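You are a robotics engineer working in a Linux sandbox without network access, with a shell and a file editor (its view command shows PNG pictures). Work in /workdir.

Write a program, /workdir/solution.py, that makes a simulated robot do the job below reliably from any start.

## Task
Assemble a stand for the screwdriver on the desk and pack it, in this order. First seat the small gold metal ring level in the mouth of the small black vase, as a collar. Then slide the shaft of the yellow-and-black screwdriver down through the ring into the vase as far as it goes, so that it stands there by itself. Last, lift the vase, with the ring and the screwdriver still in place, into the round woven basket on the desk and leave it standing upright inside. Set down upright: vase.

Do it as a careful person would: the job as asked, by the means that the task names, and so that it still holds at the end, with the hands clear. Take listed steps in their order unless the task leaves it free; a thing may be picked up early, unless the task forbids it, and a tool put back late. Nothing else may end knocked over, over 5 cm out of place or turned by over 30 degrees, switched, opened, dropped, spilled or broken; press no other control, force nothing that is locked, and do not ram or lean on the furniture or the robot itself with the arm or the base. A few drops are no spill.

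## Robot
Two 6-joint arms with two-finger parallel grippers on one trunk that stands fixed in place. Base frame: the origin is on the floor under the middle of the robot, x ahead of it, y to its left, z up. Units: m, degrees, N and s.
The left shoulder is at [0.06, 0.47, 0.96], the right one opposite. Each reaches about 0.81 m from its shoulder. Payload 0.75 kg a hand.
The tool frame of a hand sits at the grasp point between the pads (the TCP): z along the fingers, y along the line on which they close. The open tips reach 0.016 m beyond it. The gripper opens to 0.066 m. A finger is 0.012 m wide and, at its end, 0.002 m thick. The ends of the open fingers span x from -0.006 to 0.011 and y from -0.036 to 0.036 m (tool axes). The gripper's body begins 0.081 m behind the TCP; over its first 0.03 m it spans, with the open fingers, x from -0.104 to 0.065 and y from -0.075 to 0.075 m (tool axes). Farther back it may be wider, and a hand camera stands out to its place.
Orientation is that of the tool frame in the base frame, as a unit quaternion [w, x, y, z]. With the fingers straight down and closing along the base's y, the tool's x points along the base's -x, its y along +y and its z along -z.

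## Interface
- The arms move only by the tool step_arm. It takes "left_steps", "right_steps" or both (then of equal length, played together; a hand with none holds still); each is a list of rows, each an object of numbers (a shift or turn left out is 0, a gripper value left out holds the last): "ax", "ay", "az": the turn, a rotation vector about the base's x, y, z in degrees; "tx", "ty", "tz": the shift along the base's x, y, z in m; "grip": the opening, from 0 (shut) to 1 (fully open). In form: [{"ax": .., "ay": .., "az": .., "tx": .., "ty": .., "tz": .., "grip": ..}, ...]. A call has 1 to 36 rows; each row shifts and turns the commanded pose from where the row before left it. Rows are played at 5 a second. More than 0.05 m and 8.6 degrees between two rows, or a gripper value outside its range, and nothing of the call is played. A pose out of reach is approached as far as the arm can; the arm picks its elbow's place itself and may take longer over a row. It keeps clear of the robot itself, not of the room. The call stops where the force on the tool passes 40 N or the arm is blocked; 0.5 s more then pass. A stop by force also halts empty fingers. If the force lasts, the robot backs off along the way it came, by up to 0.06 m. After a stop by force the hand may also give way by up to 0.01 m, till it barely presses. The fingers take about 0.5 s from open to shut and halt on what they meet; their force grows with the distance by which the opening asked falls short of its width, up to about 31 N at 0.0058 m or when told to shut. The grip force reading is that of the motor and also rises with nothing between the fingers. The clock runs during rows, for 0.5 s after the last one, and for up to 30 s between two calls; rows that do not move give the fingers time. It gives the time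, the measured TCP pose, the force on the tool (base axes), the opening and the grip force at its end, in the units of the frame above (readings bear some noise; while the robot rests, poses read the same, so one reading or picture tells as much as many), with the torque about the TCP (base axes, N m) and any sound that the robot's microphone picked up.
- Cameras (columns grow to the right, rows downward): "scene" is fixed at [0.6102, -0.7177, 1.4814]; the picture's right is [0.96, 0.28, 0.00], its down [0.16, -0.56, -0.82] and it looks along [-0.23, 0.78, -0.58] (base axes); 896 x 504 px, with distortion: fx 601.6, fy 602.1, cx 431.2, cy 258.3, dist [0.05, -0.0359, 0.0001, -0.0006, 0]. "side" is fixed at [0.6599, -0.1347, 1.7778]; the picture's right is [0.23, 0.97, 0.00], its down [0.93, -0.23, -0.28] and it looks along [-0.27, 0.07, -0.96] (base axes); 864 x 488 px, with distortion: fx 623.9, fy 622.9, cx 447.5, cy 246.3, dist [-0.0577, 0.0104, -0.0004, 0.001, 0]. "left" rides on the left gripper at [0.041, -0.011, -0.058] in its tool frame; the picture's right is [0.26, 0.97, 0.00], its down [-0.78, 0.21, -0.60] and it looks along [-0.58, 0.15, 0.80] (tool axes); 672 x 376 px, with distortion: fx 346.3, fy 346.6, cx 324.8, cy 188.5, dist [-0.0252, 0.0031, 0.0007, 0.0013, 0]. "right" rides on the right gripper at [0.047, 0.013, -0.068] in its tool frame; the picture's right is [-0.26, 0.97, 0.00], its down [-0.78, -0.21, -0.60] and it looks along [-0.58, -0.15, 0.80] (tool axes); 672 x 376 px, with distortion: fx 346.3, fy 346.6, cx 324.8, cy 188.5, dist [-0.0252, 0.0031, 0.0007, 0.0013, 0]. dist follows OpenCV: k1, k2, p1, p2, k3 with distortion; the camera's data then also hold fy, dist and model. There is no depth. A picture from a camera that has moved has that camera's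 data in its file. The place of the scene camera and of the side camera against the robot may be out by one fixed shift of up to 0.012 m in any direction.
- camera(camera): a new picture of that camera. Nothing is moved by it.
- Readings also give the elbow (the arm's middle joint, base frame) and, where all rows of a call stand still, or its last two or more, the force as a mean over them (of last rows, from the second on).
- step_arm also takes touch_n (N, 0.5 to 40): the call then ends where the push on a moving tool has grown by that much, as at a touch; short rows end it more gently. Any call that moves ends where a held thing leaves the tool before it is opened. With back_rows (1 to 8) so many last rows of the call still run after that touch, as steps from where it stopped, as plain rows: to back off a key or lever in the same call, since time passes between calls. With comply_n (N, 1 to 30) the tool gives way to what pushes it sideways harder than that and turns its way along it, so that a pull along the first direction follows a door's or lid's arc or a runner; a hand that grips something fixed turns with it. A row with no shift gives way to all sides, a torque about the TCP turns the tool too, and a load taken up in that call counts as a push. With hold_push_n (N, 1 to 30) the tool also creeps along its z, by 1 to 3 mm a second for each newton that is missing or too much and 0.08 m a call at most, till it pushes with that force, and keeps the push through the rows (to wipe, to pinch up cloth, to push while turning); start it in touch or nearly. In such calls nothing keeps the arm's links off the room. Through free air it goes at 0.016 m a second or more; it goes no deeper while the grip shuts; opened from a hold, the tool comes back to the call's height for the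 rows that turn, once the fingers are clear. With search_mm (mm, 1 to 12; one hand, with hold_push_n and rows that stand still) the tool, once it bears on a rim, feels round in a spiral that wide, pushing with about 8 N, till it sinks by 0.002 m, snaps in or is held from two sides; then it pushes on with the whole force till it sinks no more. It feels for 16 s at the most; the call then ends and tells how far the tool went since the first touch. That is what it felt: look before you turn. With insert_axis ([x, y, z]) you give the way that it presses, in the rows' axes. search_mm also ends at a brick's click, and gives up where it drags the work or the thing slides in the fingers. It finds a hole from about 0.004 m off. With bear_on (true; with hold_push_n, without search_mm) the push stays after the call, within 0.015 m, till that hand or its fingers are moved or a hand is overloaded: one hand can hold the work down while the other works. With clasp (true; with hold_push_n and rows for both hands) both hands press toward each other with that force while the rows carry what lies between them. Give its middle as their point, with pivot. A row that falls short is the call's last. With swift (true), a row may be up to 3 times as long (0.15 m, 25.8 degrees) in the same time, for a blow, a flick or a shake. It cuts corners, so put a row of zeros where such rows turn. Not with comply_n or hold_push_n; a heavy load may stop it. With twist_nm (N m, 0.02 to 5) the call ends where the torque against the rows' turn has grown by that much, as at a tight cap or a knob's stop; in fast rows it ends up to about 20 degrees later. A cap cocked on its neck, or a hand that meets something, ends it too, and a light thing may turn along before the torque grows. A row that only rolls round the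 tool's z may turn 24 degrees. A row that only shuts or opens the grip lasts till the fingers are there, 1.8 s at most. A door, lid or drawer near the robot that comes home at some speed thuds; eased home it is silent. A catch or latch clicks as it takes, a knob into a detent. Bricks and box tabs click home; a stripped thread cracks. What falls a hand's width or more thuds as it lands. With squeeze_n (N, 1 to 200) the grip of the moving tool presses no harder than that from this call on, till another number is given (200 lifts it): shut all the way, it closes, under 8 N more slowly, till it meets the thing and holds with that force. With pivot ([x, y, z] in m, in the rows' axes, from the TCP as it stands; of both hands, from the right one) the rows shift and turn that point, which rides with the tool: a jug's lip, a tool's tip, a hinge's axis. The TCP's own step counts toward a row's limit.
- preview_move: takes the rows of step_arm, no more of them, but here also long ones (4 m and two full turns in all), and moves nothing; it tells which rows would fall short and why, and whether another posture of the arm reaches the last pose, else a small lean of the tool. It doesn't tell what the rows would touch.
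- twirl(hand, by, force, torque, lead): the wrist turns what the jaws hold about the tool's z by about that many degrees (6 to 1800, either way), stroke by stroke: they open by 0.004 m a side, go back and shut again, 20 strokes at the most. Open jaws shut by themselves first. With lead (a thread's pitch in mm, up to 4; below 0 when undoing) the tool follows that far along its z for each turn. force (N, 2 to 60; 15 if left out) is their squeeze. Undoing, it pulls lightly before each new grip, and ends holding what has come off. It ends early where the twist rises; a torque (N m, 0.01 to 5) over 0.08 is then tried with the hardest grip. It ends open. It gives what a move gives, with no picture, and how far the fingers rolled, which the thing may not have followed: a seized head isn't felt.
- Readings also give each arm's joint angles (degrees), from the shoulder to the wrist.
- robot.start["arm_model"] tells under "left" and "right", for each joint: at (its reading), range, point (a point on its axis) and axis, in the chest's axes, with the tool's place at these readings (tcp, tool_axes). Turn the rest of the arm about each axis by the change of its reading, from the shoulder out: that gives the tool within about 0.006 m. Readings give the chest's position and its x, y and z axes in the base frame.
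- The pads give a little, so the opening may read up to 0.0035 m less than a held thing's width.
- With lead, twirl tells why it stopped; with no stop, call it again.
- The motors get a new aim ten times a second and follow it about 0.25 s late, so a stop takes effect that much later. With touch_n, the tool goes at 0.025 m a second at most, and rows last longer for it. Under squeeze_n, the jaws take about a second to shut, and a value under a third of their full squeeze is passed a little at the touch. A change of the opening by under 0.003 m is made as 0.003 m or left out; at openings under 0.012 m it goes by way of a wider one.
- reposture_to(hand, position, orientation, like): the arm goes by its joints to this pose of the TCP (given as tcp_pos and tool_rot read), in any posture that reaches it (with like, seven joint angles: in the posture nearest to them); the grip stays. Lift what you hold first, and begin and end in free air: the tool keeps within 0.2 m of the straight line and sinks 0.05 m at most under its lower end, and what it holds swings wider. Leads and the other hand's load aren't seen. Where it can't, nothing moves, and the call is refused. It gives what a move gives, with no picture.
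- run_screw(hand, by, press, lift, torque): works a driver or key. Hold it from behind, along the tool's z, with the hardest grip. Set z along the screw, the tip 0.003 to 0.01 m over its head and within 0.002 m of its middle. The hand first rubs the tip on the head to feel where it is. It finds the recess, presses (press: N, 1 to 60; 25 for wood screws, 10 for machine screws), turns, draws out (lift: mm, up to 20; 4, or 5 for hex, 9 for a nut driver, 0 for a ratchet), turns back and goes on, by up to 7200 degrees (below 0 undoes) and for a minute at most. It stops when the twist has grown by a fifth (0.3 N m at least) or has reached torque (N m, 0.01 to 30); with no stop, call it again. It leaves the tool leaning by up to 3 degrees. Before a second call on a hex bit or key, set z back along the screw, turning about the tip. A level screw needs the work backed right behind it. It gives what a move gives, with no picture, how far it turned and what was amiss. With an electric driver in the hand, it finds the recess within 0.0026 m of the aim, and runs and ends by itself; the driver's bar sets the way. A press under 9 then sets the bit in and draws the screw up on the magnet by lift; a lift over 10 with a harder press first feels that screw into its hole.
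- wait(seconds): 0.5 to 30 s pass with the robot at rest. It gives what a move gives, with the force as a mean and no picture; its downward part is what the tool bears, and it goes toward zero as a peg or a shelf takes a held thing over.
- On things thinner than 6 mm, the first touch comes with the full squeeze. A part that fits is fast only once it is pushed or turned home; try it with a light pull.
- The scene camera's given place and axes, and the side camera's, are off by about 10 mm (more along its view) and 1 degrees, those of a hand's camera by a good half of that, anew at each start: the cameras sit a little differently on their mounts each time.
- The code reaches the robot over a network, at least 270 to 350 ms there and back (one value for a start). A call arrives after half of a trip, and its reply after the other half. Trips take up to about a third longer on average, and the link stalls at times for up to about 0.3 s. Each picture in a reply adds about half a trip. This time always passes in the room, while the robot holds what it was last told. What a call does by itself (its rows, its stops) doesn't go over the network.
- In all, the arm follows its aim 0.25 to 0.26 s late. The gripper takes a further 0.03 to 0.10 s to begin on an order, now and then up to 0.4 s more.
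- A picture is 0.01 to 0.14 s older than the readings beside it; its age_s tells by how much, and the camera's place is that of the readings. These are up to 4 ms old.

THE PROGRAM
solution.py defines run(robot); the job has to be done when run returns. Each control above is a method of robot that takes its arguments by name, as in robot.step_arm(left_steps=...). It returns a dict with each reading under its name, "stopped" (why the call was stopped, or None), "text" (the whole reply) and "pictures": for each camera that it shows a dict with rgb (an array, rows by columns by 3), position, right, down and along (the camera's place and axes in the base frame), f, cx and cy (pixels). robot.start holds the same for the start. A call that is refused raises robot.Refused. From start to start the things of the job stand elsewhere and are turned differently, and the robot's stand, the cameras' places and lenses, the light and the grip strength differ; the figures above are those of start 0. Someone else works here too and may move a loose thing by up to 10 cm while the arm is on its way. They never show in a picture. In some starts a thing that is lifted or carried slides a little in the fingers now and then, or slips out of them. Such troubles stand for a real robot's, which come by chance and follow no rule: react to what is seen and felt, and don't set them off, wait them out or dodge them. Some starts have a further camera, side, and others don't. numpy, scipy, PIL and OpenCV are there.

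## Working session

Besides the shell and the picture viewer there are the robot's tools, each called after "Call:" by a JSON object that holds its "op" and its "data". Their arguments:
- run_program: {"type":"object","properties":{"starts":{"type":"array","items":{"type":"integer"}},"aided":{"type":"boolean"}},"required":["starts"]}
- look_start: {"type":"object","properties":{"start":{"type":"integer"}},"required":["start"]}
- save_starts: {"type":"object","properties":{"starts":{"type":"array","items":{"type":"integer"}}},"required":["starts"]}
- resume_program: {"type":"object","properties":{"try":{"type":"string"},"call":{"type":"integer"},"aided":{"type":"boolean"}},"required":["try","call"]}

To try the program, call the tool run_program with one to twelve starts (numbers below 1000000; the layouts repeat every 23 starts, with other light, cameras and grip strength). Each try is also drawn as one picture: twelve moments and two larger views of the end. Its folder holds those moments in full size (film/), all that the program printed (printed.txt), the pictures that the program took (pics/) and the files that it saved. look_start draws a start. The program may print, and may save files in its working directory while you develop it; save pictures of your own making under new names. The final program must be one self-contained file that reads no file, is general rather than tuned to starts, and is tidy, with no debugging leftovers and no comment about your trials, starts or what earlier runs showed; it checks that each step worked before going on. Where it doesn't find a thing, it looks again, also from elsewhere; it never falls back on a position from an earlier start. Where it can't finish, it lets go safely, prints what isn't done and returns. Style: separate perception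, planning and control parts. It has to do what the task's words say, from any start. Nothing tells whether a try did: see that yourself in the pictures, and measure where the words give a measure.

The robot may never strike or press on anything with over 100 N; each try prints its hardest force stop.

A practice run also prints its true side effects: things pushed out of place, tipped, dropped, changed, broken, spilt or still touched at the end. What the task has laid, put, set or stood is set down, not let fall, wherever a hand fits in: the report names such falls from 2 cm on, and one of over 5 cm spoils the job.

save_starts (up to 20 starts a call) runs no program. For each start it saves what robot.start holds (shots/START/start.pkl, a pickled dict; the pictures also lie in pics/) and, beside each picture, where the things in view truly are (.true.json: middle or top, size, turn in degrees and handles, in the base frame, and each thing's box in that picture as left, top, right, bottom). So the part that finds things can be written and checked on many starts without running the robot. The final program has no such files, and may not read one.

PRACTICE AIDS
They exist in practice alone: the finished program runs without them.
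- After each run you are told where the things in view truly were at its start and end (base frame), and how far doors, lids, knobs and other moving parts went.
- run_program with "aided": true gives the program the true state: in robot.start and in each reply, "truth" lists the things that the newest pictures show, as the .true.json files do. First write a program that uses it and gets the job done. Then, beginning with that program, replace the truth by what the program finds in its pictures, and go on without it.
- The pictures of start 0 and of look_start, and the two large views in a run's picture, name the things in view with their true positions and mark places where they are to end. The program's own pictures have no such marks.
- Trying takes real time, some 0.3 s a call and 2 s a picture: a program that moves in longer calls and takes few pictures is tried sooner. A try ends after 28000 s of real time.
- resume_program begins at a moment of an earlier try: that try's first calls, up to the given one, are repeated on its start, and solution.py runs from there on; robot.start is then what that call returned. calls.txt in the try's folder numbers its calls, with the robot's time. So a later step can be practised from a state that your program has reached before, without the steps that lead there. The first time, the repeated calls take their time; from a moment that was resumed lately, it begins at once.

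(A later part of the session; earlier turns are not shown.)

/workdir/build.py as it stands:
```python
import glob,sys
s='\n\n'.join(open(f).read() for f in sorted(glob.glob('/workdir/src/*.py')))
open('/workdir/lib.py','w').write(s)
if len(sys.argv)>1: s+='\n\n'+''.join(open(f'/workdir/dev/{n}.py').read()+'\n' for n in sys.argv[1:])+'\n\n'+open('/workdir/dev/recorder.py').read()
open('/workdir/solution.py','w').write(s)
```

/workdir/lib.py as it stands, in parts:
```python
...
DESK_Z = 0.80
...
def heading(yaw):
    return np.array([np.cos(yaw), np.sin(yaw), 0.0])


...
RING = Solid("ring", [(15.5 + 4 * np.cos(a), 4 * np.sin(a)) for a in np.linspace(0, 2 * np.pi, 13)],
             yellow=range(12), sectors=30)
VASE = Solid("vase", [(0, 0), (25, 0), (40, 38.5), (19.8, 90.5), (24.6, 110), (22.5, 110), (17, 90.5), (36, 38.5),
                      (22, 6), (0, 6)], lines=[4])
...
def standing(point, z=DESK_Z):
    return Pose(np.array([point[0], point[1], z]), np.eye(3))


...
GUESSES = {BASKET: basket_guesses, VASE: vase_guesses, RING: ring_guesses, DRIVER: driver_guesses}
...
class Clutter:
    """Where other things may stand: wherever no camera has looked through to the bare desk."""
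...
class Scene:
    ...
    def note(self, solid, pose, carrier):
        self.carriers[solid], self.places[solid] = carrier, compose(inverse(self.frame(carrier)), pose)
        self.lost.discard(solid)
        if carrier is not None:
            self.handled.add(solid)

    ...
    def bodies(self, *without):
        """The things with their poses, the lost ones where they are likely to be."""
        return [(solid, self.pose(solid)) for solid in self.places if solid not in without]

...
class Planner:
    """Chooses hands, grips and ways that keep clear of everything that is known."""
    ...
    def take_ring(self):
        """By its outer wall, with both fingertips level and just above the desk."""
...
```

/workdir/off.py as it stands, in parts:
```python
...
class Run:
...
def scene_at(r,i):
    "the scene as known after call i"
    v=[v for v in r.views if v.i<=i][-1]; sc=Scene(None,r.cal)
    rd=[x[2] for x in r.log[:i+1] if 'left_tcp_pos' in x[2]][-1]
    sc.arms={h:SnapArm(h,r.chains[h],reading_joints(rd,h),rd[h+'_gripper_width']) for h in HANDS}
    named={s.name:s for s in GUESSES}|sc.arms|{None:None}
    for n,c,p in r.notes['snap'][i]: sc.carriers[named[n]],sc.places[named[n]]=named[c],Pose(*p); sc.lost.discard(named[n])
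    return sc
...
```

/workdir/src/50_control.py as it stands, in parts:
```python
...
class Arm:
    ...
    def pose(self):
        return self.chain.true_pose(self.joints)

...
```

View /workdir/runs/049_start128/film.png

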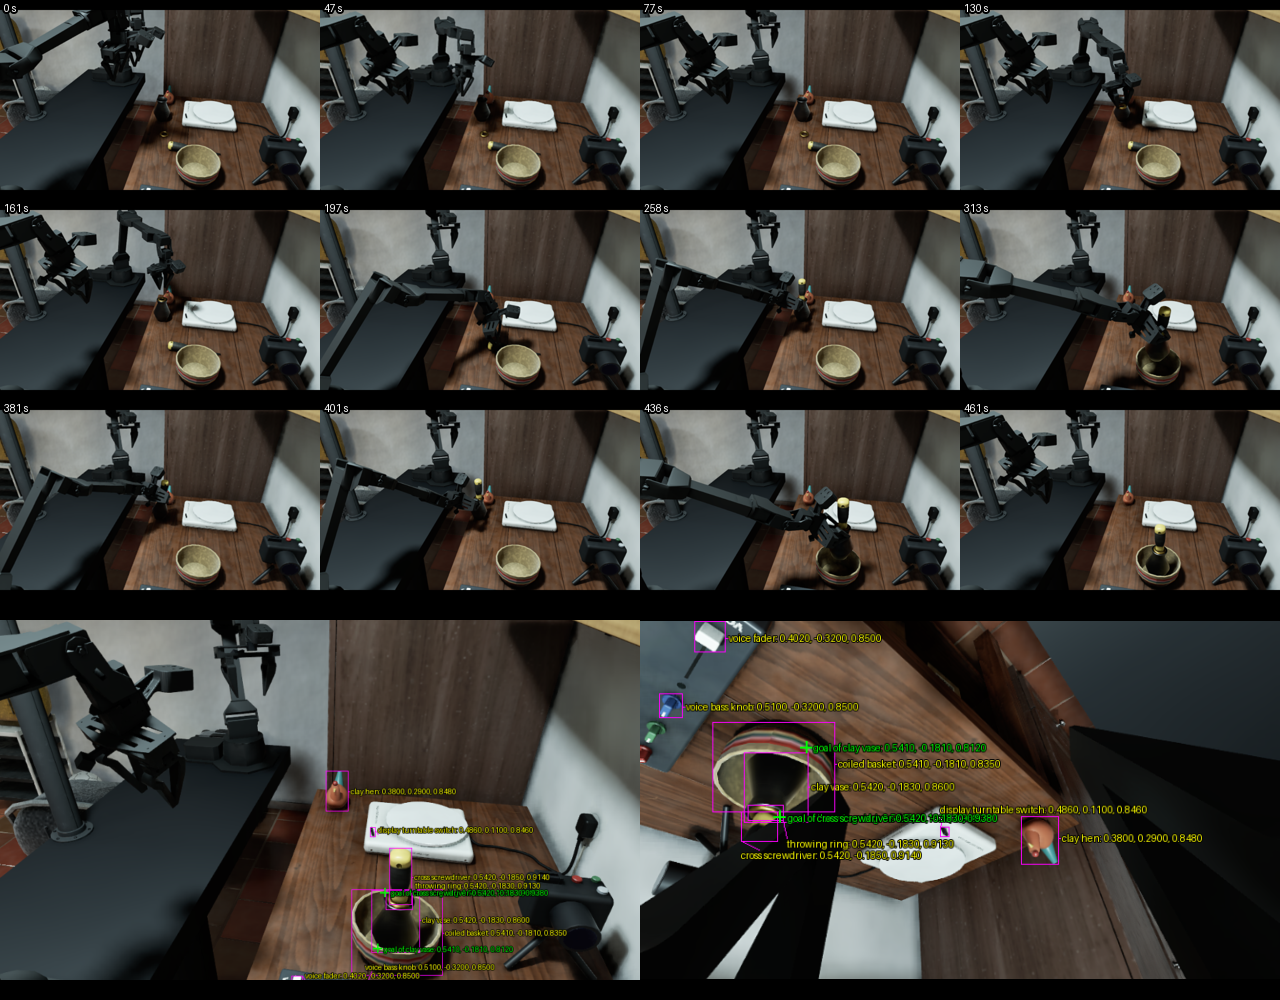

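View /workdir/runs/049_start126/film.png

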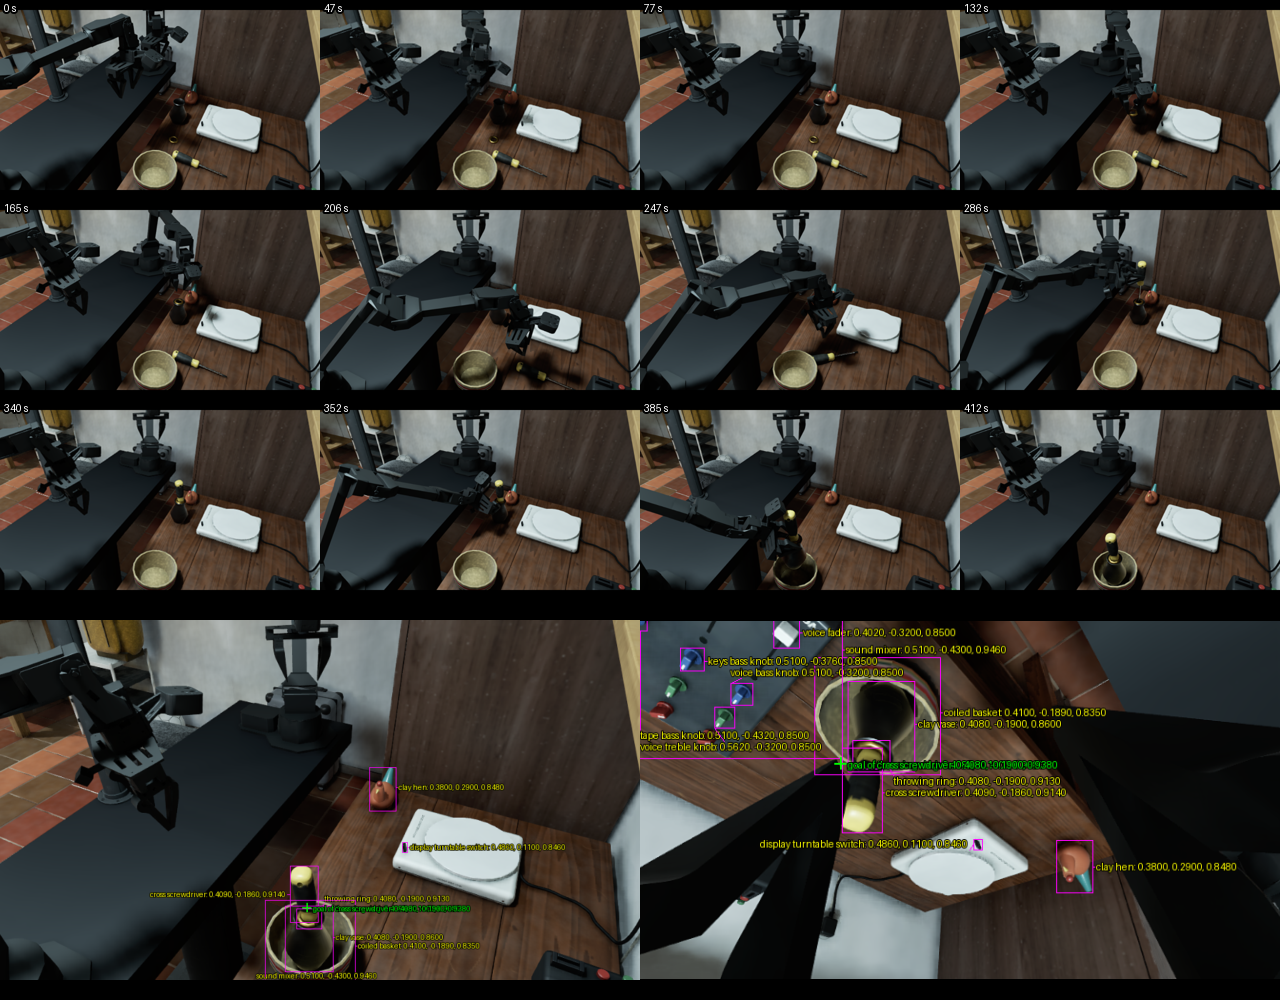

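```bash
cd /workdir; python3 build.py log; cat tl.py; cat ev.py | head -60
```

```text
from off import *
r=Run(sys.argv[1]); a,b=int(sys.argv[2]),int(sys.argv[3]); h=sys.argv[4]; names=sys.argv[5:]; T={}; last=None
for i,(n,k,x) in enumerate(r.log):
    for t in x.get('truth') or []: T[t['name']]=t
    if not a<=i<=b: continue
    tr=' '.join(f"{nm[:4]}{t['centre']}{t['tilt']}".replace(', ',',') for nm in names for q,t in T.items() if q.endswith(nm)); new=tr!=last; last=tr
    if n=='camera':
        if new: print(i,'  look',tr)
    else:
        q=reading_joints(x,h); p=r.chains[h].true_pose(q)
        print(i,n[:4],len(k.get(h+'_steps',[])),'t%.0f'%x['time_s'],p.p.round(4),'w%.4f'%x[h+'_gripper_width'],'F',np.round(x[h+'_ft_force']).astype(int),(x['stopped'] or '')[:60],x.get('sound') or '',tr if new else '')
from off import *
import glob
NM={'ring':RING,'vase':VASE,'screwdriver':DRIVER,'basket':BASKET}
def summary(name):
    log,notes=pickle.load(open(f'runs/{name}/log.pkl','rb')); T={}; out=[]; said=dict(notes.get('said',[])); steps={i:n[:4]+('-'+a[0] if a else '') for i,n,a in notes['steps']}
    ch={h:Chain(log[0][2],h) for h in HANDS}; tilt={}; H={}; cal=Calibration(ch,list(log[0][2]['pictures']))
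    for h in HANDS: ch[h].zero_error=notes['cal'][cal.slots[h]][6:]
    for i,(n,k,x) in enumerate(log):
        snap={a:(b,c) for a,b,c in notes['snap'].get(i,[])}
        for t in x.get('truth') or []:
            nm=t['name'].split()[-1]
            if nm not in NM: continue
            c=np.array(t['centre']); car=snap.get(nm,(None,))[0]
            root=car
            while root in snap and snap[root][0]: root=snap[root][0]
            if nm in T and root not in HANDS and T[nm][1] not in HANDS and np.linalg.norm(c-T[nm][0])>.006 and not(nm=='screwdriver' and car=='vase'): out.append(f'{i}:{nm[:4]} moved {(c-T[nm][0]).round(3)}')
            if car in HANDS and n!='camera':
                P=ch[car].true_pose(reading_joints(x,car)); loc=(c-P.p)@P.R
                if nm in H and np.linalg.norm(loc-H[nm])>.0045: out.append(f'{i}:{nm[:4]} slid {(loc-H[nm]).round(3)}')
                H[nm]=loc
            elif car not in HANDS: H.pop(nm,None)
            if nm=='vase' and t['tilt']>2 and root not in HANDS: out.append(f'{i}:vase tilt {t["tilt"]}')
            T[nm]=(c,root); tilt[nm]=t['tilt']
        if x.get('stopped'): out.append(f'{i}:STOP '+x['stopped'][8:60])
        if x.get('sound'): out.append(f'{i}:sound {x["sound"]}')
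        if i in said: out.append(f'{i}:"{said[i][9:40] if said[i][0]=="S" else said[i][:30]}"')
        if i in steps and steps[i][:4] in('leve','take','chec') and 'ring' in tilt and steps[i]!='take-r': out.append(f'{steps[i]}(r{tilt["ring"]})')
    print(name,' '.join(out), 'end tilts',tilt.get('vase'),tilt.get('ring'),tilt.get('screwdriver'))
for a in sys.argv[1:]:
    for d in sorted(glob.glob(f'runs/{a}*/log.pkl')): summary(d[5:-8])
```

Call:
{"op": "run_program", "data": {"starts": [128,123,126], "aided": true}}

```text
start 128: the program ran to its end; ended at 392 s after 271 calls; force stops 0; side effects: none; picture: runs/050_start128/film.png
truly, at the start (base frame, m): throwing ring middle [0.4, 0.01, 0.805], turned 0.0 degrees; clay vase middle [0.37, 0.13, 0.855], turned 0.0 degrees; cross screwdriver middle [0.53, -0.07, 0.815], turned 0.0 degrees; coiled basket middle [0.541, -0.181, 0.835], turned 179.0 degrees; display turntable switch middle [0.486, 0.11, 0.846], turned to -0.0 degrees (shut 0.0, open 36.0); clay hen middle [0.38, 0.29, 0.848], turned -90.0 degrees; voice fader middle [0.402, -0.32, 0.85], slid to 0.0 (shut 0.0, open 0.064); keys fader middle [0.402, -0.376, 0.85], slid to 0.0 (shut 0.0, open 0.064); voice bass knob middle [0.51, -0.32, 0.85], turned to 130.0 degrees (shut 0.0, open 260.0); display turntable middle [0.59, 0.18, 0.817], turned -90.0 degrees; display turntable plate middle [0.61, 0.18, 0.841], turned to 0.0 degrees (shut 0.0, open 360.0)
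truly, at the end (base frame, m): throwing ring middle [0.542, -0.185, 0.913], turned -32.0 degrees; clay vase middle [0.542, -0.185, 0.86], turned -32.0 degrees; cross screwdriver middle [0.538, -0.187, 0.914], turned -179.0 degrees; coiled basket middle [0.541, -0.181, 0.835], turned 179.0 degrees; voice fader middle [0.402, -0.32, 0.85], slid to 0.0 (shut 0.0, open 0.064); clay hen middle [0.38, 0.29, 0.848], turned -90.0 degrees; keys fader middle [0.402, -0.376, 0.85], slid to 0.0 (shut 0.0, open 0.064); tape fader middle [0.402, -0.432, 0.85], slid to 0.0 (shut 0.0, open 0.064); main fader middle [0.402, -0.488, 0.85], slid to 0.0 (shut 0.0, open 0.064); voice bass knob middle [0.51, -0.32, 0.85], turned to 130.0 degrees (shut 0.0, open 260.0); keys bass knob middle [0.51, -0.376, 0.85], turned to 130.0 degrees (shut 0.0, open 260.0); display turntable switch middle [0.486, 0.11, 0.846], turned to -0.0 degrees (shut 0.0, open 36.0)
truly, parts that move: display turntable switch turns from 0 (shut) to 36 (open) degrees: -0 at the start, -0 to -0 on the way, -0 at the end; voice fader slides from 0 (shut) to 64 (open) mm: 0 at the start, 0 to 0 on the way, 0 at the end; keys fader slides from 0 (shut) to 64 (open) mm: 0 at the start, 0 to 0 on the way, 0 at the end; voice bass knob turns from 0 (shut) to 260 (open) degrees: 130 at the start, 130 to 130 on the way, 130 at the end; display turntable plate turns from 0 (shut) to 360 (open) degrees: 0 at the start, 0 to 0 on the way, 0 at the end; tape fader slides from 0 (shut) to 64 (open) mm: 0 at the start, 0 to 0 on the way, 0 at the end; main fader slides from 0 (shut) to 64 (open) mm: 0 at the start, 0 to 0 on the way, 0 at the end; keys bass knob turns from 0 (shut) to 260 (open) degrees: 130 at the start, 130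 to 130 on the way, 130 at the end
130 Setback: the load has slipped out of the right hand.
157 Setback: the load has slipped out of the right hand.
271 Done: the vase stands in the basket, with the ring and the screwdriver in place.
2:get_ 42:take-r 66:seat-l 91:leve 111:take-s 132:find 137:take-s 159:find 164:take-s 186:stan-r 216:take-v 241:pack-r 266:chec

start 123: the program ran to its end; ended at 147 s after 73 calls; force stops 0; side effects: rana ring was dropped, not set down; picture: runs/050_start123/film.png
truly, at the start (base frame, m): throwing ring middle [0.4, 0.01, 0.805], turned 0.0 degrees; clay vase middle [0.37, 0.13, 0.855], turned 0.0 degrees; cross screwdriver middle [0.53, -0.07, 0.815], turned 0.0 degrees; coiled basket middle [0.478, -0.183, 0.835], turned 7.0 degrees; clay hen middle [0.38, 0.29, 0.848], turned -90.0 degrees; display turntable switch middle [0.486, 0.11, 0.846], turned to -0.0 degrees (shut 0.0, open 36.0); voice fader middle [0.402, -0.32, 0.85], slid to 0.0 (shut 0.0, open 0.064); display turntable plate middle [0.61, 0.18, 0.841], turned to 0.0 degrees (shut 0.0, open 360.0); display turntable middle [0.59, 0.18, 0.817], turned -90.0 degrees; keys fader middle [0.402, -0.376, 0.85], slid to 0.0 (shut 0.0, open 0.064); voice bass knob middle [0.51, -0.32, 0.85], turned to 130.0 degrees (shut 0.0, open 260.0); tape fader middle [0.402, -0.432, 0.85], slid to 0.0 (shut 0.0, open 0.064); keys bass knob middle [0.51, -0.376, 0.85], turned to 130.0 degrees (shut 0.0, open 260.0); voice treble knob middle [0.562, -0.32, 0.85], turned to 130.0 degrees (shut 0.0, open 260.0)
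truly, at the end (base frame, m): 
truly, parts that move: display turntable switch turns from 0 (shut) to 36 (open) degrees: -0 at the start, -0 to -0 on the way, -0 at the end; voice fader slides from 0 (shut) to 64 (open) mm: 0 at the start, 0 to 0 on the way, 0 at the end; display turntable plate turns from 0 (shut) to 360 (open) degrees: 0 at the start, 0 to 0 on the way, 0 at the end; keys fader slides from 0 (shut) to 64 (open) mm: 0 at the start, 0 to 0 on the way, 0 at the end; voice bass knob turns from 0 (shut) to 260 (open) degrees: 130 at the start, 130 to 130 on the way, 130 at the end; tape fader slides from 0 (shut) to 64 (open) mm: 0 at the start, 0 to 0 on the way, 0 at the end; keys bass knob turns from 0 (shut) to 260 (open) degrees: 130 at the start, 130 to 130 on the way, 130 at the end; voice treble knob turns from 0 (shut) to 260 (open) degrees: 130 at the start, 130 to 130 on the way, 130 at the end
66 Setback: the load has slipped out of the left hand.
73 Setback: there is no way to take the ring.
73 Setback: there is no way to take the ring.
73 Setback: there is no way to take the ring.
73 Setback: there is no way to take the ring.
73 Setback: there is no way to take the ring.
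73 Setback: there is no way to take the ring.
73 Not done: seating the ring level in the vase's mouth.
73 Not done: standing the screwdriver in the vase.
73 Not done: standing the vase in the basket.
2:get_ 42:take-r 64:seat-l 68:find 73:take-r 73:take-r 73:take-r 73:take-r 73:take-r 73:take-r

start 126: the program ran to its end; ended at 367 s after 246 calls; force stops 0; side effects: none; picture: runs/050_start126/film.png
truly, at the start (base frame, m): throwing ring middle [0.4, 0.01, 0.805], turned 0.0 degrees; clay vase middle [0.37, 0.13, 0.855], turned 0.0 degrees; cross screwdriver middle [0.53, -0.07, 0.815], turned 0.0 degrees; coiled basket middle [0.41, -0.189, 0.835], turned -94.0 degrees; display turntable switch middle [0.486, 0.11, 0.846], turned to -0.0 degrees (shut 0.0, open 36.0); clay hen middle [0.38, 0.29, 0.848], turned -90.0 degrees; voice fader middle [0.402, -0.32, 0.85], slid to 0.0 (shut 0.0, open 0.064); keys fader middle [0.402, -0.376, 0.85], slid to 0.0 (shut 0.0, open 0.064); voice bass knob middle [0.51, -0.32, 0.85], turned to 130.0 degrees (shut 0.0, open 260.0); tape fader middle [0.402, -0.432, 0.85], slid to 0.0 (shut 0.0, open 0.064); keys bass knob middle [0.51, -0.376, 0.85], turned to 130.0 degrees (shut 0.0, open 260.0); display turntable middle [0.59, 0.18, 0.817], turned -90.0 degrees; voice treble knob middle [0.562, -0.32, 0.85], turned to 130.0 degrees (shut 0.0, open 260.0); display turntable plate middle [0.61, 0.18, 0.841], turned to 0.0 degrees (shut 0.0, open 360.0)
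truly, at the end (base frame, m): throwing ring middle [0.408, -0.188, 0.913], turned -27.0 degrees; clay vase middle [0.408, -0.188, 0.86], turned -27.0 degrees; cross screwdriver middle [0.404, -0.189, 0.914], turned -128.0 degrees; coiled basket middle [0.41, -0.189, 0.835], turned -94.0 degrees; voice fader middle [0.402, -0.32, 0.85], slid to 0.0 (shut 0.0, open 0.064); keys fader middle [0.402, -0.376, 0.85], slid to 0.0 (shut 0.0, open 0.064); clay hen middle [0.38, 0.29, 0.848], turned -90.0 degrees; tape fader middle [0.402, -0.432, 0.85], slid to 0.0 (shut 0.0, open 0.064); main fader middle [0.402, -0.488, 0.85], slid to 0.0 (shut 0.0, open 0.064); voice bass knob middle [0.51, -0.32, 0.85], turned to 130.0 degrees (shut 0.0, open 260.0); keys bass knob middle [0.51, -0.376, 0.85], turned to 130.0 degrees (shut 0.0, open 260.0); tape bass knob middle [0.51, -0.432, 0.85], turned to 130.0 degrees (shut 0.0, open 260.0); display turntable switch middle [0.486, 0.11, 0.846], turned to -0.0 degrees (shut 0.0, open 36.0); record button middle [0.41, -0.545, 0.844], slid to -0.0 (shut 0.0, open 0.003); voice treble knob middle [0.562, -0.32, 0.85], turned to 130.0 degrees (shut 0.0, open 260.0); sound mixer middle [0.51, -0.43, 0.946], turned -90.0 degrees
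truly, parts that move: display turntable switch turns from 0 (shut) to 36 (open) degrees: -0 at the start, -0 to -0 on the way, -0 at the end; voice fader slides from 0 (shut) to 64 (open) mm: 0 at the start, 0 to 0 on the way, 0 at the end; keys fader slides from 0 (shut) to 64 (open) mm: 0 at the start, 0 to 0 on the way, 0 at the end; voice bass knob turns from 0 (shut) to 260 (open) degrees: 130 at the start, 130 to 130 on the way, 130 at the end; tape fader slides from 0 (shut) to 64 (open) mm: 0 at the start, 0 to 0 on the way, 0 at the end; keys bass knob turns from 0 (shut) to 260 (open) degrees: 130 at the start, 130 to 130 on the way, 130 at the end; voice treble knob turns from 0 (shut) to 260 (open) degrees: 130 at the start, 130 to 130 on the way, 130 at the end; display turntable plate turns from 0 (shut) to 360 (open) degrees: 0 at the start, 0 to 0 on the way, 0 at the end
184 Setback: the load has slipped out of the right hand.
246 Done: the vase stands in the basket, with the ring and the screwdriver in place.
2:get_ 42:take-r 70:seat-l 95:leve 109:take-s 133:stan-r 163:take-v 186:find 191:take-v 217:pack-r 241:chec
```

```bash
cd /workdir && python3 ev.py 050; python3 tl.py 050_start123 50 75 left ring vase screwdriver; cat off.py
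```

```text
050_start123 65:STOP in row 5 (left hand): the held thing left the tool;  66:"the load has slipped out of the" 73:"Not done: standing the vase in" end tilts 0 4 0
050_start126 90:ring moved [ 0.001  0.    -0.009] leve(r1) take-s(r1) 134:scre slid [ 0.005 -0.008  0.004] take-v(r1) 182:vase slid [0.05  0.005 0.036] 183:vase slid [0.004 0.006 0.024] 183:STOP in row 1 (right hand): the held thing left the tool; 184:"the load has slipped out of the" take-v(r1) 210:vase slid [-0.    -0.005  0.   ] chec(r1) 246:"Done: the vase stands in the b" end tilts 0 1 88
050_start128 86:ring moved [-0.001  0.    -0.008] leve(r5) take-s(r2) 129:scre slid [0.029 0.005 0.078] 129:STOP in row 6 (right hand): the held thing left the tool; 130:"the load has slipped out of the" take-s(r2) 156:scre slid [0.032 0.009 0.111] 156:STOP in row 8 (right hand): the held thing left the tool; 157:"the load has slipped out of the" take-s(r2) 187:scre slid [-0.005 -0.003 -0.003] take-v(r1) chec(r1) 271:"Done: the vase stands in the b" end tilts 0 1 84
50   look ring[0.4,0.01,0.805]0 vase[0.37,0.13,0.855]0 scre[0.53,-0.07,0.815]0
53 step 3 t122 [0.4026 0.0137 0.8506] w0.0659 F [ 2 -4  5]   
58 step 3 t126 [0.41   0.0116 0.8185] w0.0659 F [-12  15   3]   
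59 step 2 t128 [0.4116 0.0102 0.8189] w0.0397 F [-1  0  4]   ring[0.4,0.011,0.805]0 vase[0.37,0.13,0.855]0 scre[0.53,-0.07,0.815]0
60 step 9 t130 [0.3904 0.0227 0.9464] w0.0395 F [ 0  1 -9]   ring[0.378,0.023,0.931]4 vase[0.37,0.13,0.855]0 scre[0.53,-0.07,0.815]0
63   look ring[0.378,0.023,0.932]4 vase[0.37,0.13,0.855]0 scre[0.53,-0.07,0.815]0
65 step 6 t137 [0.3725 0.1331 0.9875] w0.0000 F [-3  4 -2] stopped in row 5 (left hand): the held thing left the tool;   
66 repo 0 t138 [0.3723 0.1333 0.9866] w0.0000 F [-2  2 -2]   
67 step 2 t140 [0.3726 0.133  0.988 ] w0.0659 F [-4  4 -5]   
68 step 7 t142 [0.3597 0.1441 1.0758] w0.0659 F [ 0  0 -8]   
69 step 8 t144 [0.1857 0.2488 1.1199] w0.0659 F [ 6 -8  7]   
import pickle, sys, numpy as np, cv2
from lib import *
np.set_printoptions(precision=4, suppress=True, linewidth=200)
class Run:
        s.log, s.notes = pickle.load(open(f'/workdir/runs/{path}/log.pkl','rb'))
        s.start = s.log[0][2]
        s.chains = {h: Chain(s.start, h) for h in HANDS}
        s.views = []; s.T = {}; reading = s.start; T={}
        for i,(n,k,r) in enumerate(s.log):
            if 'left_tcp_pos' in r: reading = r
            for t in r.get('truth') or []: T[t['name']] = t
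            for c,p in (r.get('pictures') or {}).items():
                v = View(c,p,reading); v.i = i; v.T = dict(T); s.views.append(v)
        s.T = T
        s.cal = Calibration(s.chains, s.start.get('cameras') or list(s.start['pictures']))
        import os
        if os.path.exists(f'/workdir/runs/{path}/cal.npy'): s.notes['cal']=np.load(f'/workdir/runs/{path}/cal.npy')
        if 'cal' in s.notes and len(s.notes['cal'])==len(s.cal.values): s.apply(s.notes['cal'])
    def apply(s, values):
        s.cal.values = values
        for h in HANDS: s.chains[h].zero_error = values[s.cal.slots[h]][6:].copy()
        for v in s.views: s.cal.place(v)
    def v(s, i, name=None):
        return [v for v in s.views if v.i==i and name in (None,v.name)][0]
def bright(rgb, g=0.55): return (255*(rgb/255.)**g).astype(np.uint8)
def crop(v, centre, half, out=400, lines=(), g=0.55):
    c = v.project(centre); r = half/v.pixel_size(centre); k = out/(2*r)
    M = np.array([[k,0,out/2-k*c[0]],[0,k,out/2-k*c[1]]])
    im = cv2.warpAffine(bright(v.rgb,g)[...,::-1].copy(), M, (out,out), flags=cv2.INTER_CUBIC)
    for pts,col in lines:
        for u in v.project(pts).reshape(-1,2):
            u = M@np.r_[u,1]
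            if np.all(np.abs(u)<5000): cv2.circle(im,(int(u[0]*16),int(u[1]*16)),16,col,-1,cv2.LINE_AA,4)
    cv2.putText(im,f'{getattr(v,"i","")} {v.name}',(3,14),0,0.5,(0,255,255),1)
    return im
def sheet(ims, cols, out='/workdir/v/m.png'):
    ims=list(ims)
    while len(ims)%cols: ims.append(np.zeros_like(ims[0]))
    cv2.imwrite(out,np.vstack([np.hstack(ims[i:i+cols]) for i in range(0,len(ims),cols)]))
def circle(c, r, n=40, axis=UP):
    a=np.linspace(0,2*np.pi,n,endpoint=False); F=frame_about(axis)
    return np.asarray(c)+r*(np.cos(a)[:,None]*F[:,0]+np.sin(a)[:,None]*F[:,1])
def show(v, items, centre, half, out=450, g=0.5):
    lines=[]
    for solid,pose in items:
        o=solid.outline(pose,v.p); ok=v.sees(o.points)
        for s2,p2 in items:
            if s2 is not solid: ok&=~s2.hides(p2,o.points,v.p)
        lines+=[(o.points[ok&~o.yellow],(0,0,255)),(o.points[ok&o.yellow],(255,0,255))]
    return crop(v,centre,half,out,[l for l in lines if len(l[0])],g)
def stand(xy,z=DESK_Z): return Pose(np.array([xy[0],xy[1],z]),np.eye(3))
class SnapArm:
    def __init__(s,h,c,q,op=.066): s.hand,s.chain,s.joints,s.opening=h,c,q,op
    pose=property(lambda s:s.chain.true_pose(s.joints))
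def scene_at(r,i):
    "the scene as known after call i"
    v=[v for v in r.views if v.i<=i][-1]; sc=Scene(None,r.cal)
    rd=[x[2] for x in r.log[:i+1] if 'left_tcp_pos' in x[2]][-1]
    sc.arms={h:SnapArm(h,r.chains[h],reading_joints(rd,h),rd[h+'_gripper_width']) for h in HANDS}
    named={s.name:s for s in GUESSES}|sc.arms|{None:None}
    for n,c,p in r.notes['snap'][i]: sc.carriers[named[n]],sc.places[named[n]]=named[c],Pose(*p); sc.lost.discard(named[n])
    return sc
def groups(r):
    "lists of consecutive pictures"
    G=[]
    for v in r.views:
        if G and v.i-G[-1][-1].i<=1: G[-1].append(v)
        else: G.append([v])
    return G
```

View /workdir/runs/050_start123/film.png

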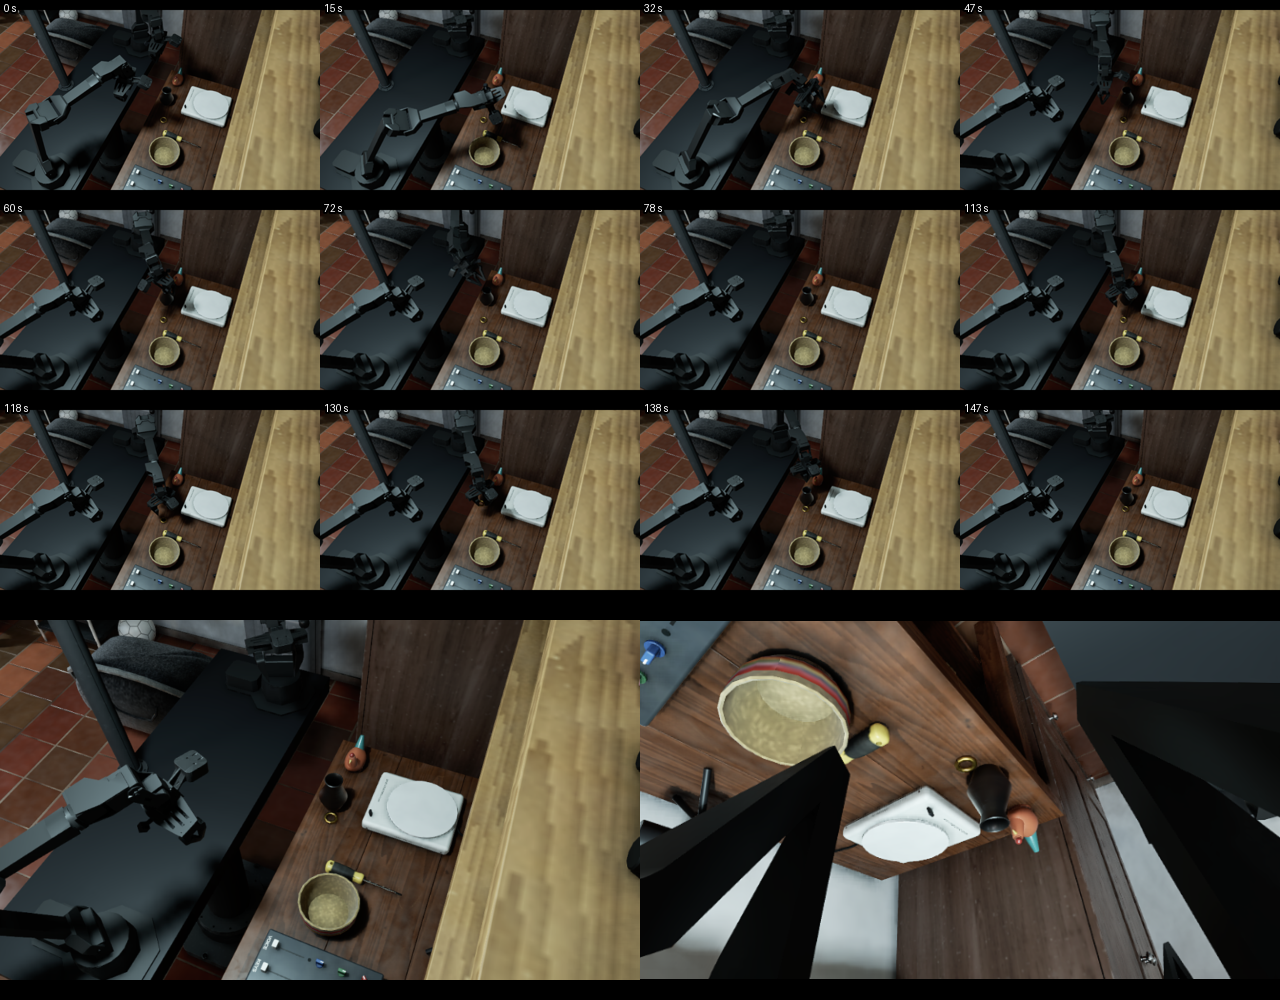

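```bash
cd /workdir; cat t41.py; cat mkstate.py; cat dev/loop.py; cat dev/common.py | head -70; cat build.py; cat ed.py
```

```text
from off import *
import glob, lib
FAT=Solid("fat",[(15.5+7*np.cos(a),7*np.sin(a)) for a in np.linspace(0,2*np.pi,13)])
def one(name):
    r=Run(name)
    st=[(i,n,a) for i,n,a in r.notes['steps']]
    ks=[k for k,(i,n,a) in enumerate(st) if n.startswith('seat')]
    if not ks or ks[0]+1>=len(st): return
    a,b=st[ks[0]][0],st[ks[0]+1][0]; hand='left' if st[ks[0]][2][0]=='l' else 'right'
    G=[g for g in groups(r) if a<g[0].i<=b]
    if len(G)<4: return
    G=G[:3]
    T=G[2][-1].T; tv=[np.array(t['centre']) for n,t in T.items() if n.endswith('vase')][0]; tr=[np.array(t['centre']) for n,t in T.items() if n.endswith('ring')][0]
    out={}
    sc=scene_at(r,G[0][0].i-1); arm=sc.arms[hand]; sc.portraits={s:{} for s in GUESSES}
    final=arm.chain.true_pose(G[2][0].joints[hand])
    def err(vp,place): return (((compose(final,place).p-vp)-(tr-tv))*1000)[:2]
    for k,g in enumerate(G):
        arm.joints=g[0].joints[hand]
        try: sc.follow(g)
        except Setback as e: print(name,e); return
        out[f'all{k}']=err(sc.pose(VASE).p,sc.places[RING])
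        own=[v for v in g if v.name==hand]; keep=dict(sc.places)
        sc.follow_in_hand(RING,own)
        m=sc.fit_on_desk(VASE,sc.pose(VASE),own)
        out[f'own{k}']=err(m.pose.p if m.score>.26 else sc.pose(VASE).p,sc.places[RING])
        for tag,s in(('S',.0015),('fatS',.0015)):
            m=fit_outline(VASE,sc.pose(VASE),own,shifts(*np.diag([s,s,.0005])),None,[(FAT if tag[0]=='f' else RING,sc.pose(RING))])
            out[f'{tag}{k}']=err(m.pose.p if m.score>.26 else sc.pose(VASE).p,sc.places[RING])
        sc.places=keep
    return name,out
if __name__=='__main__':
    from multiprocessing import Pool
    names=[d[5:-8] for p in sys.argv[1:] for d in sorted(glob.glob(f'runs/{p}*/log.pkl'))]
    R=[x for x in Pool(2).map(one,names) if x]
    pickle.dump(R,open('v/t41.pkl','wb'))
    keys=list(R[0][1]); print(' '*14,*[f'{k:>5}' for k in keys])
    for n,o in R: print(f'{n:14}',*[f'{np.linalg.norm(o[k]):5.1f}' for k in keys])
    for f in(np.mean,np.max): print(f'{f.__name__:14}',*[f'{f([np.linalg.norm(o[k]) for n,o in R]):5.1f}' for k in keys])
import pickle,sys,base64
log,notes=pickle.load(open(f'/workdir/runs/{sys.argv[1]}/log.pkl','rb')); n=int(sys.argv[2])
s=log[0][2]; start={k:s[k] for k in ('arm_model','chest position')}; start['pictures']={}; start['cameras']=s.get('cameras') or list(s['pictures'])
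st=dict(start=start,cal=notes['cal'],snap=notes.get('snap',{}).get(n))
open('/workdir/dev/state.py','w').write('import pickle as _p, base64 as _b\nSTATE = _p.loads(_b.b64decode(%r))\n'%base64.b64encode(pickle.dumps(st)))
def main(rec):
    job = resume(rec); job.ring_is_level = True; arm = job.arms["right"]
    rec.wait(seconds=WAIT)
    for k in range(5):
        try:
            job.recover()
            if job.scene.lost: job.find()
            if not job.scene.at_home(DRIVER): print("driver not home"); break
            if not job.holder(): job.take(VASE)
            job.bring(job.holder(), job.planner.put_vase); job.watch()
            print(k, "carried", len(rec.log), est(job, VASE), tr(rec, "vase"))
            job.put_back(job.holder())
        except Setback as e:
            job.scene.look("scene"); print(k, len(rec.log), e, arm.pose.p, tr(rec, "vase"))
            if "found" in str(e): break
    print("stops", [(i, x["stopped"][30:60]) for i, (n, k, x) in enumerate(rec.log) if x.get("stopped")], "syncs", sum(n == "reposture_to" for n, k, x in rec.log))
WAIT = 1.0
def resume(rec):
    rec.start["pictures"] = dict.fromkeys(rec.start["cameras"])
    job = Job(rec); rec.start["pictures"] = {}
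    cal, scene = job.calibration, job.scene; cal.values = STATE["cal"]
    for h in HANDS: cal.chains[h].zero_error = cal.values[cal.slots[h]][6:].copy()
    named = {s.name: s for s in GUESSES} | job.arms | {None: None}
    for n, c, p in STATE["snap"] or []:
        scene.carriers[named[n]], scene.places[named[n]] = named[c], Pose(*p); scene.lost.discard(named[n]); scene.portraits[named[n]] = {}
        if c: scene.handled.add(named[n])
    scene.clutter = Clutter.__new__(Clutter); scene.clutter.corner = desk_grid(CELL)[0, 0, :2]; scene.clutter.gaps = np.ones((2, 2))
    return job
def tr(rec, name):
    t = [v for k, v in rec.T.items() if k.endswith(name)][0]; return f"{name} {t['centre']} tilt {t['tilt']}"
def est(job, s):
    p = job.scene.pose(s); return f"{s.name[:5]} {centre_of(s, p).round(4)} {np.degrees(lean(p)):.0f}"
import glob,sys
s='\n\n'.join(open(f).read() for f in sorted(glob.glob('/workdir/src/*.py')))
open('/workdir/lib.py','w').write(s)
if len(sys.argv)>1: s+='\n\n'+''.join(open(f'/workdir/dev/{n}.py').read()+'\n' for n in sys.argv[1:])+'\n\n'+open('/workdir/dev/recorder.py').read()
open('/workdir/solution.py','w').write(s)
def sub(path, old, new):
    s=open(path).read(); assert s.count(old)==1, (path, s.count(old), old); open(path,'w').write(s.replace(old,new))
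def span(path, a, b, new):
    s=open(path).read(); i=s.index(a); j=s.index(b,i) if b else len(s); open(path,'w').write(s[:i]+new+s[j:])
G,K,V,U,S,P,C,J=['src/'+n for n in '10_geometry.py 20_calibration.py 30_perception.py 35_clutter.py 38_scene.py 40_planning.py 50_control.py 60_job.py'.split()]
```

```bash
cd /workdir && cat dev/recorder.py dev/log.py dev/go.py; grep -l drag_driver t*.py; cat > t51.py <<'E'
from off import *
import time
def setup(name,i):
    r=Run(name); sc=scene_at(r,i)
    first=[v for v in r.views if v.i<=r.notes['steps'][1][0]]
    s0=scene_at(r,r.notes['steps'][1][0]+1)
    sc.clutter=Clutter(first,s0.bodies())
    return r,sc,Planner(sc.arms,sc)
if __name__=='__main__':
    r,sc,pl=setup('050_start123',73)
    for s in GUESSES: print(s.name,sc.pose(s).p)
    v=sc.pose(VASE).p
    print('dist',np.linalg.norm((sc.pose(RING).p-v)[:2]))
    for d in (0.045,0.055,0.065,0.075,0.09):
        row=[]
        for a in range(0,360,45):
            sc.note(RING,standing(v+d*heading(np.radians(a)),DESK_Z-RING.base),None)
            t=time.time(); w=pl.take_ring(); row.append('  -  ' if w is None else f'{w.cost:5.1f}')
        print(d,*row,'%.1fs'%(time.time()-t))
E
python3 t51.py
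```

```text
import pickle as _pickle, traceback as _tb
np.set_printoptions(precision=4, suppress=True, linewidth=200)
_scenes = []; _init = Scene.__init__
def _hook(self, *a): _init(self, *a); _scenes.append(self)
Scene.__init__ = _hook
class Recorder:
    def __init__(s, robot):
        s.robot, s.start, s.Refused = robot, robot.start, robot.Refused
        if "STATE" in globals(): s.start = {**STATE["start"], **{k: v for k, v in robot.start.items() if k != "pictures"}}
        s.log = [("start", {}, s.start)]; s.T = {}; s.see(robot.start); s.notes = {"snap": {}}
    def see(s, r):
        for t in r.get("truth") or []: s.T[t["name"]] = t
    def __getattr__(s, name):
        def f(**k):
            s.snap()
            r = getattr(s.robot, name)(**k); s.log.append((name, k, r)); s.see(r); return r
        return f
    def snap(s):
        if _scenes:
            c = _scenes[-1]; s.notes["cal"] = c.calibration.values
            s.notes["snap"][len(s.log) - 1] = [(k.name, getattr(v, "name", getattr(v, "hand", None)), tuple(c.places[k])) for k, v in c.carriers.items()]
    def save(s): s.snap(); _pickle.dump((s.log, s.notes), open("log.pkl", "wb"))
def run(robot):
    rec = Recorder(robot)
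    try: main(rec)
    except Exception: _tb.print_exc(file=__import__("sys").stdout)
    finally: rec.save()
_run = run
def main(rec):
    import builtins
    step = Job.step; trail = []
    def tr(name):
        t = [v for k, v in rec.T.items() if k.endswith(name)]
        return f"{name} {t[0]['centre']} {t[0]['tilt']}" if t else ""
    for n in "get_bearings find take seat_ring level_ring stand_driver pack_vase put_back check_result".split():
        def wrap(f, n=n):
            def g(self, *a):
                rec.notes.setdefault("steps", []).append((len(rec.log) - 1, n, getattr(a[0], "name", getattr(a[0], "hand", "")) if a else ""))
                return f(self, *a)
            return g
        setattr(Job, n, wrap(getattr(Job, n)))
    def pr(s): builtins.print(len(rec.log) - 1, s); rec.notes.setdefault("said", []).append((len(rec.log) - 1, s))
    globals()["print"] = pr
    try: _run(rec)
    finally: globals()["print"] = builtins.print
    print(" ".join(f"{i}:{n[:4]}{'-' + a[0] if a else ''}" for i, n, a in rec.notes["steps"]))
def main(rec):
    job = resume(rec); job.ring_is_level = True
    job.scene.lost.add(DRIVER)
    job.work()
    print("stops", [(i, x["stopped"][30:60]) for i, (n, k, x) in enumerate(rec.log) if x.get("stopped")])
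t34.py
basket [ 0.4849 -0.1823  0.8012]
vase [0.3791 0.1322 0.8007]
ring [0.3913 0.0827 0.8044]
screwdriver [ 0.6347 -0.0687  0.8064]
dist 0.051014627105365064
0.045   8.1   6.3   5.8   4.2   1.8   1.9   7.2   -   0.8s
0.055   7.1   6.3   5.4   3.3   1.4   1.4   2.9  19.0 1.0s
0.065   7.5   5.9   5.1   2.1   1.1   1.2   1.3   -   0.8s
0.075  10.4   4.7   4.6   1.4   1.0   1.0   1.4   -   0.8s
0.09  14.4   3.5   3.5   0.5   0.4   0.3   0.4   3.9 0.9s
```

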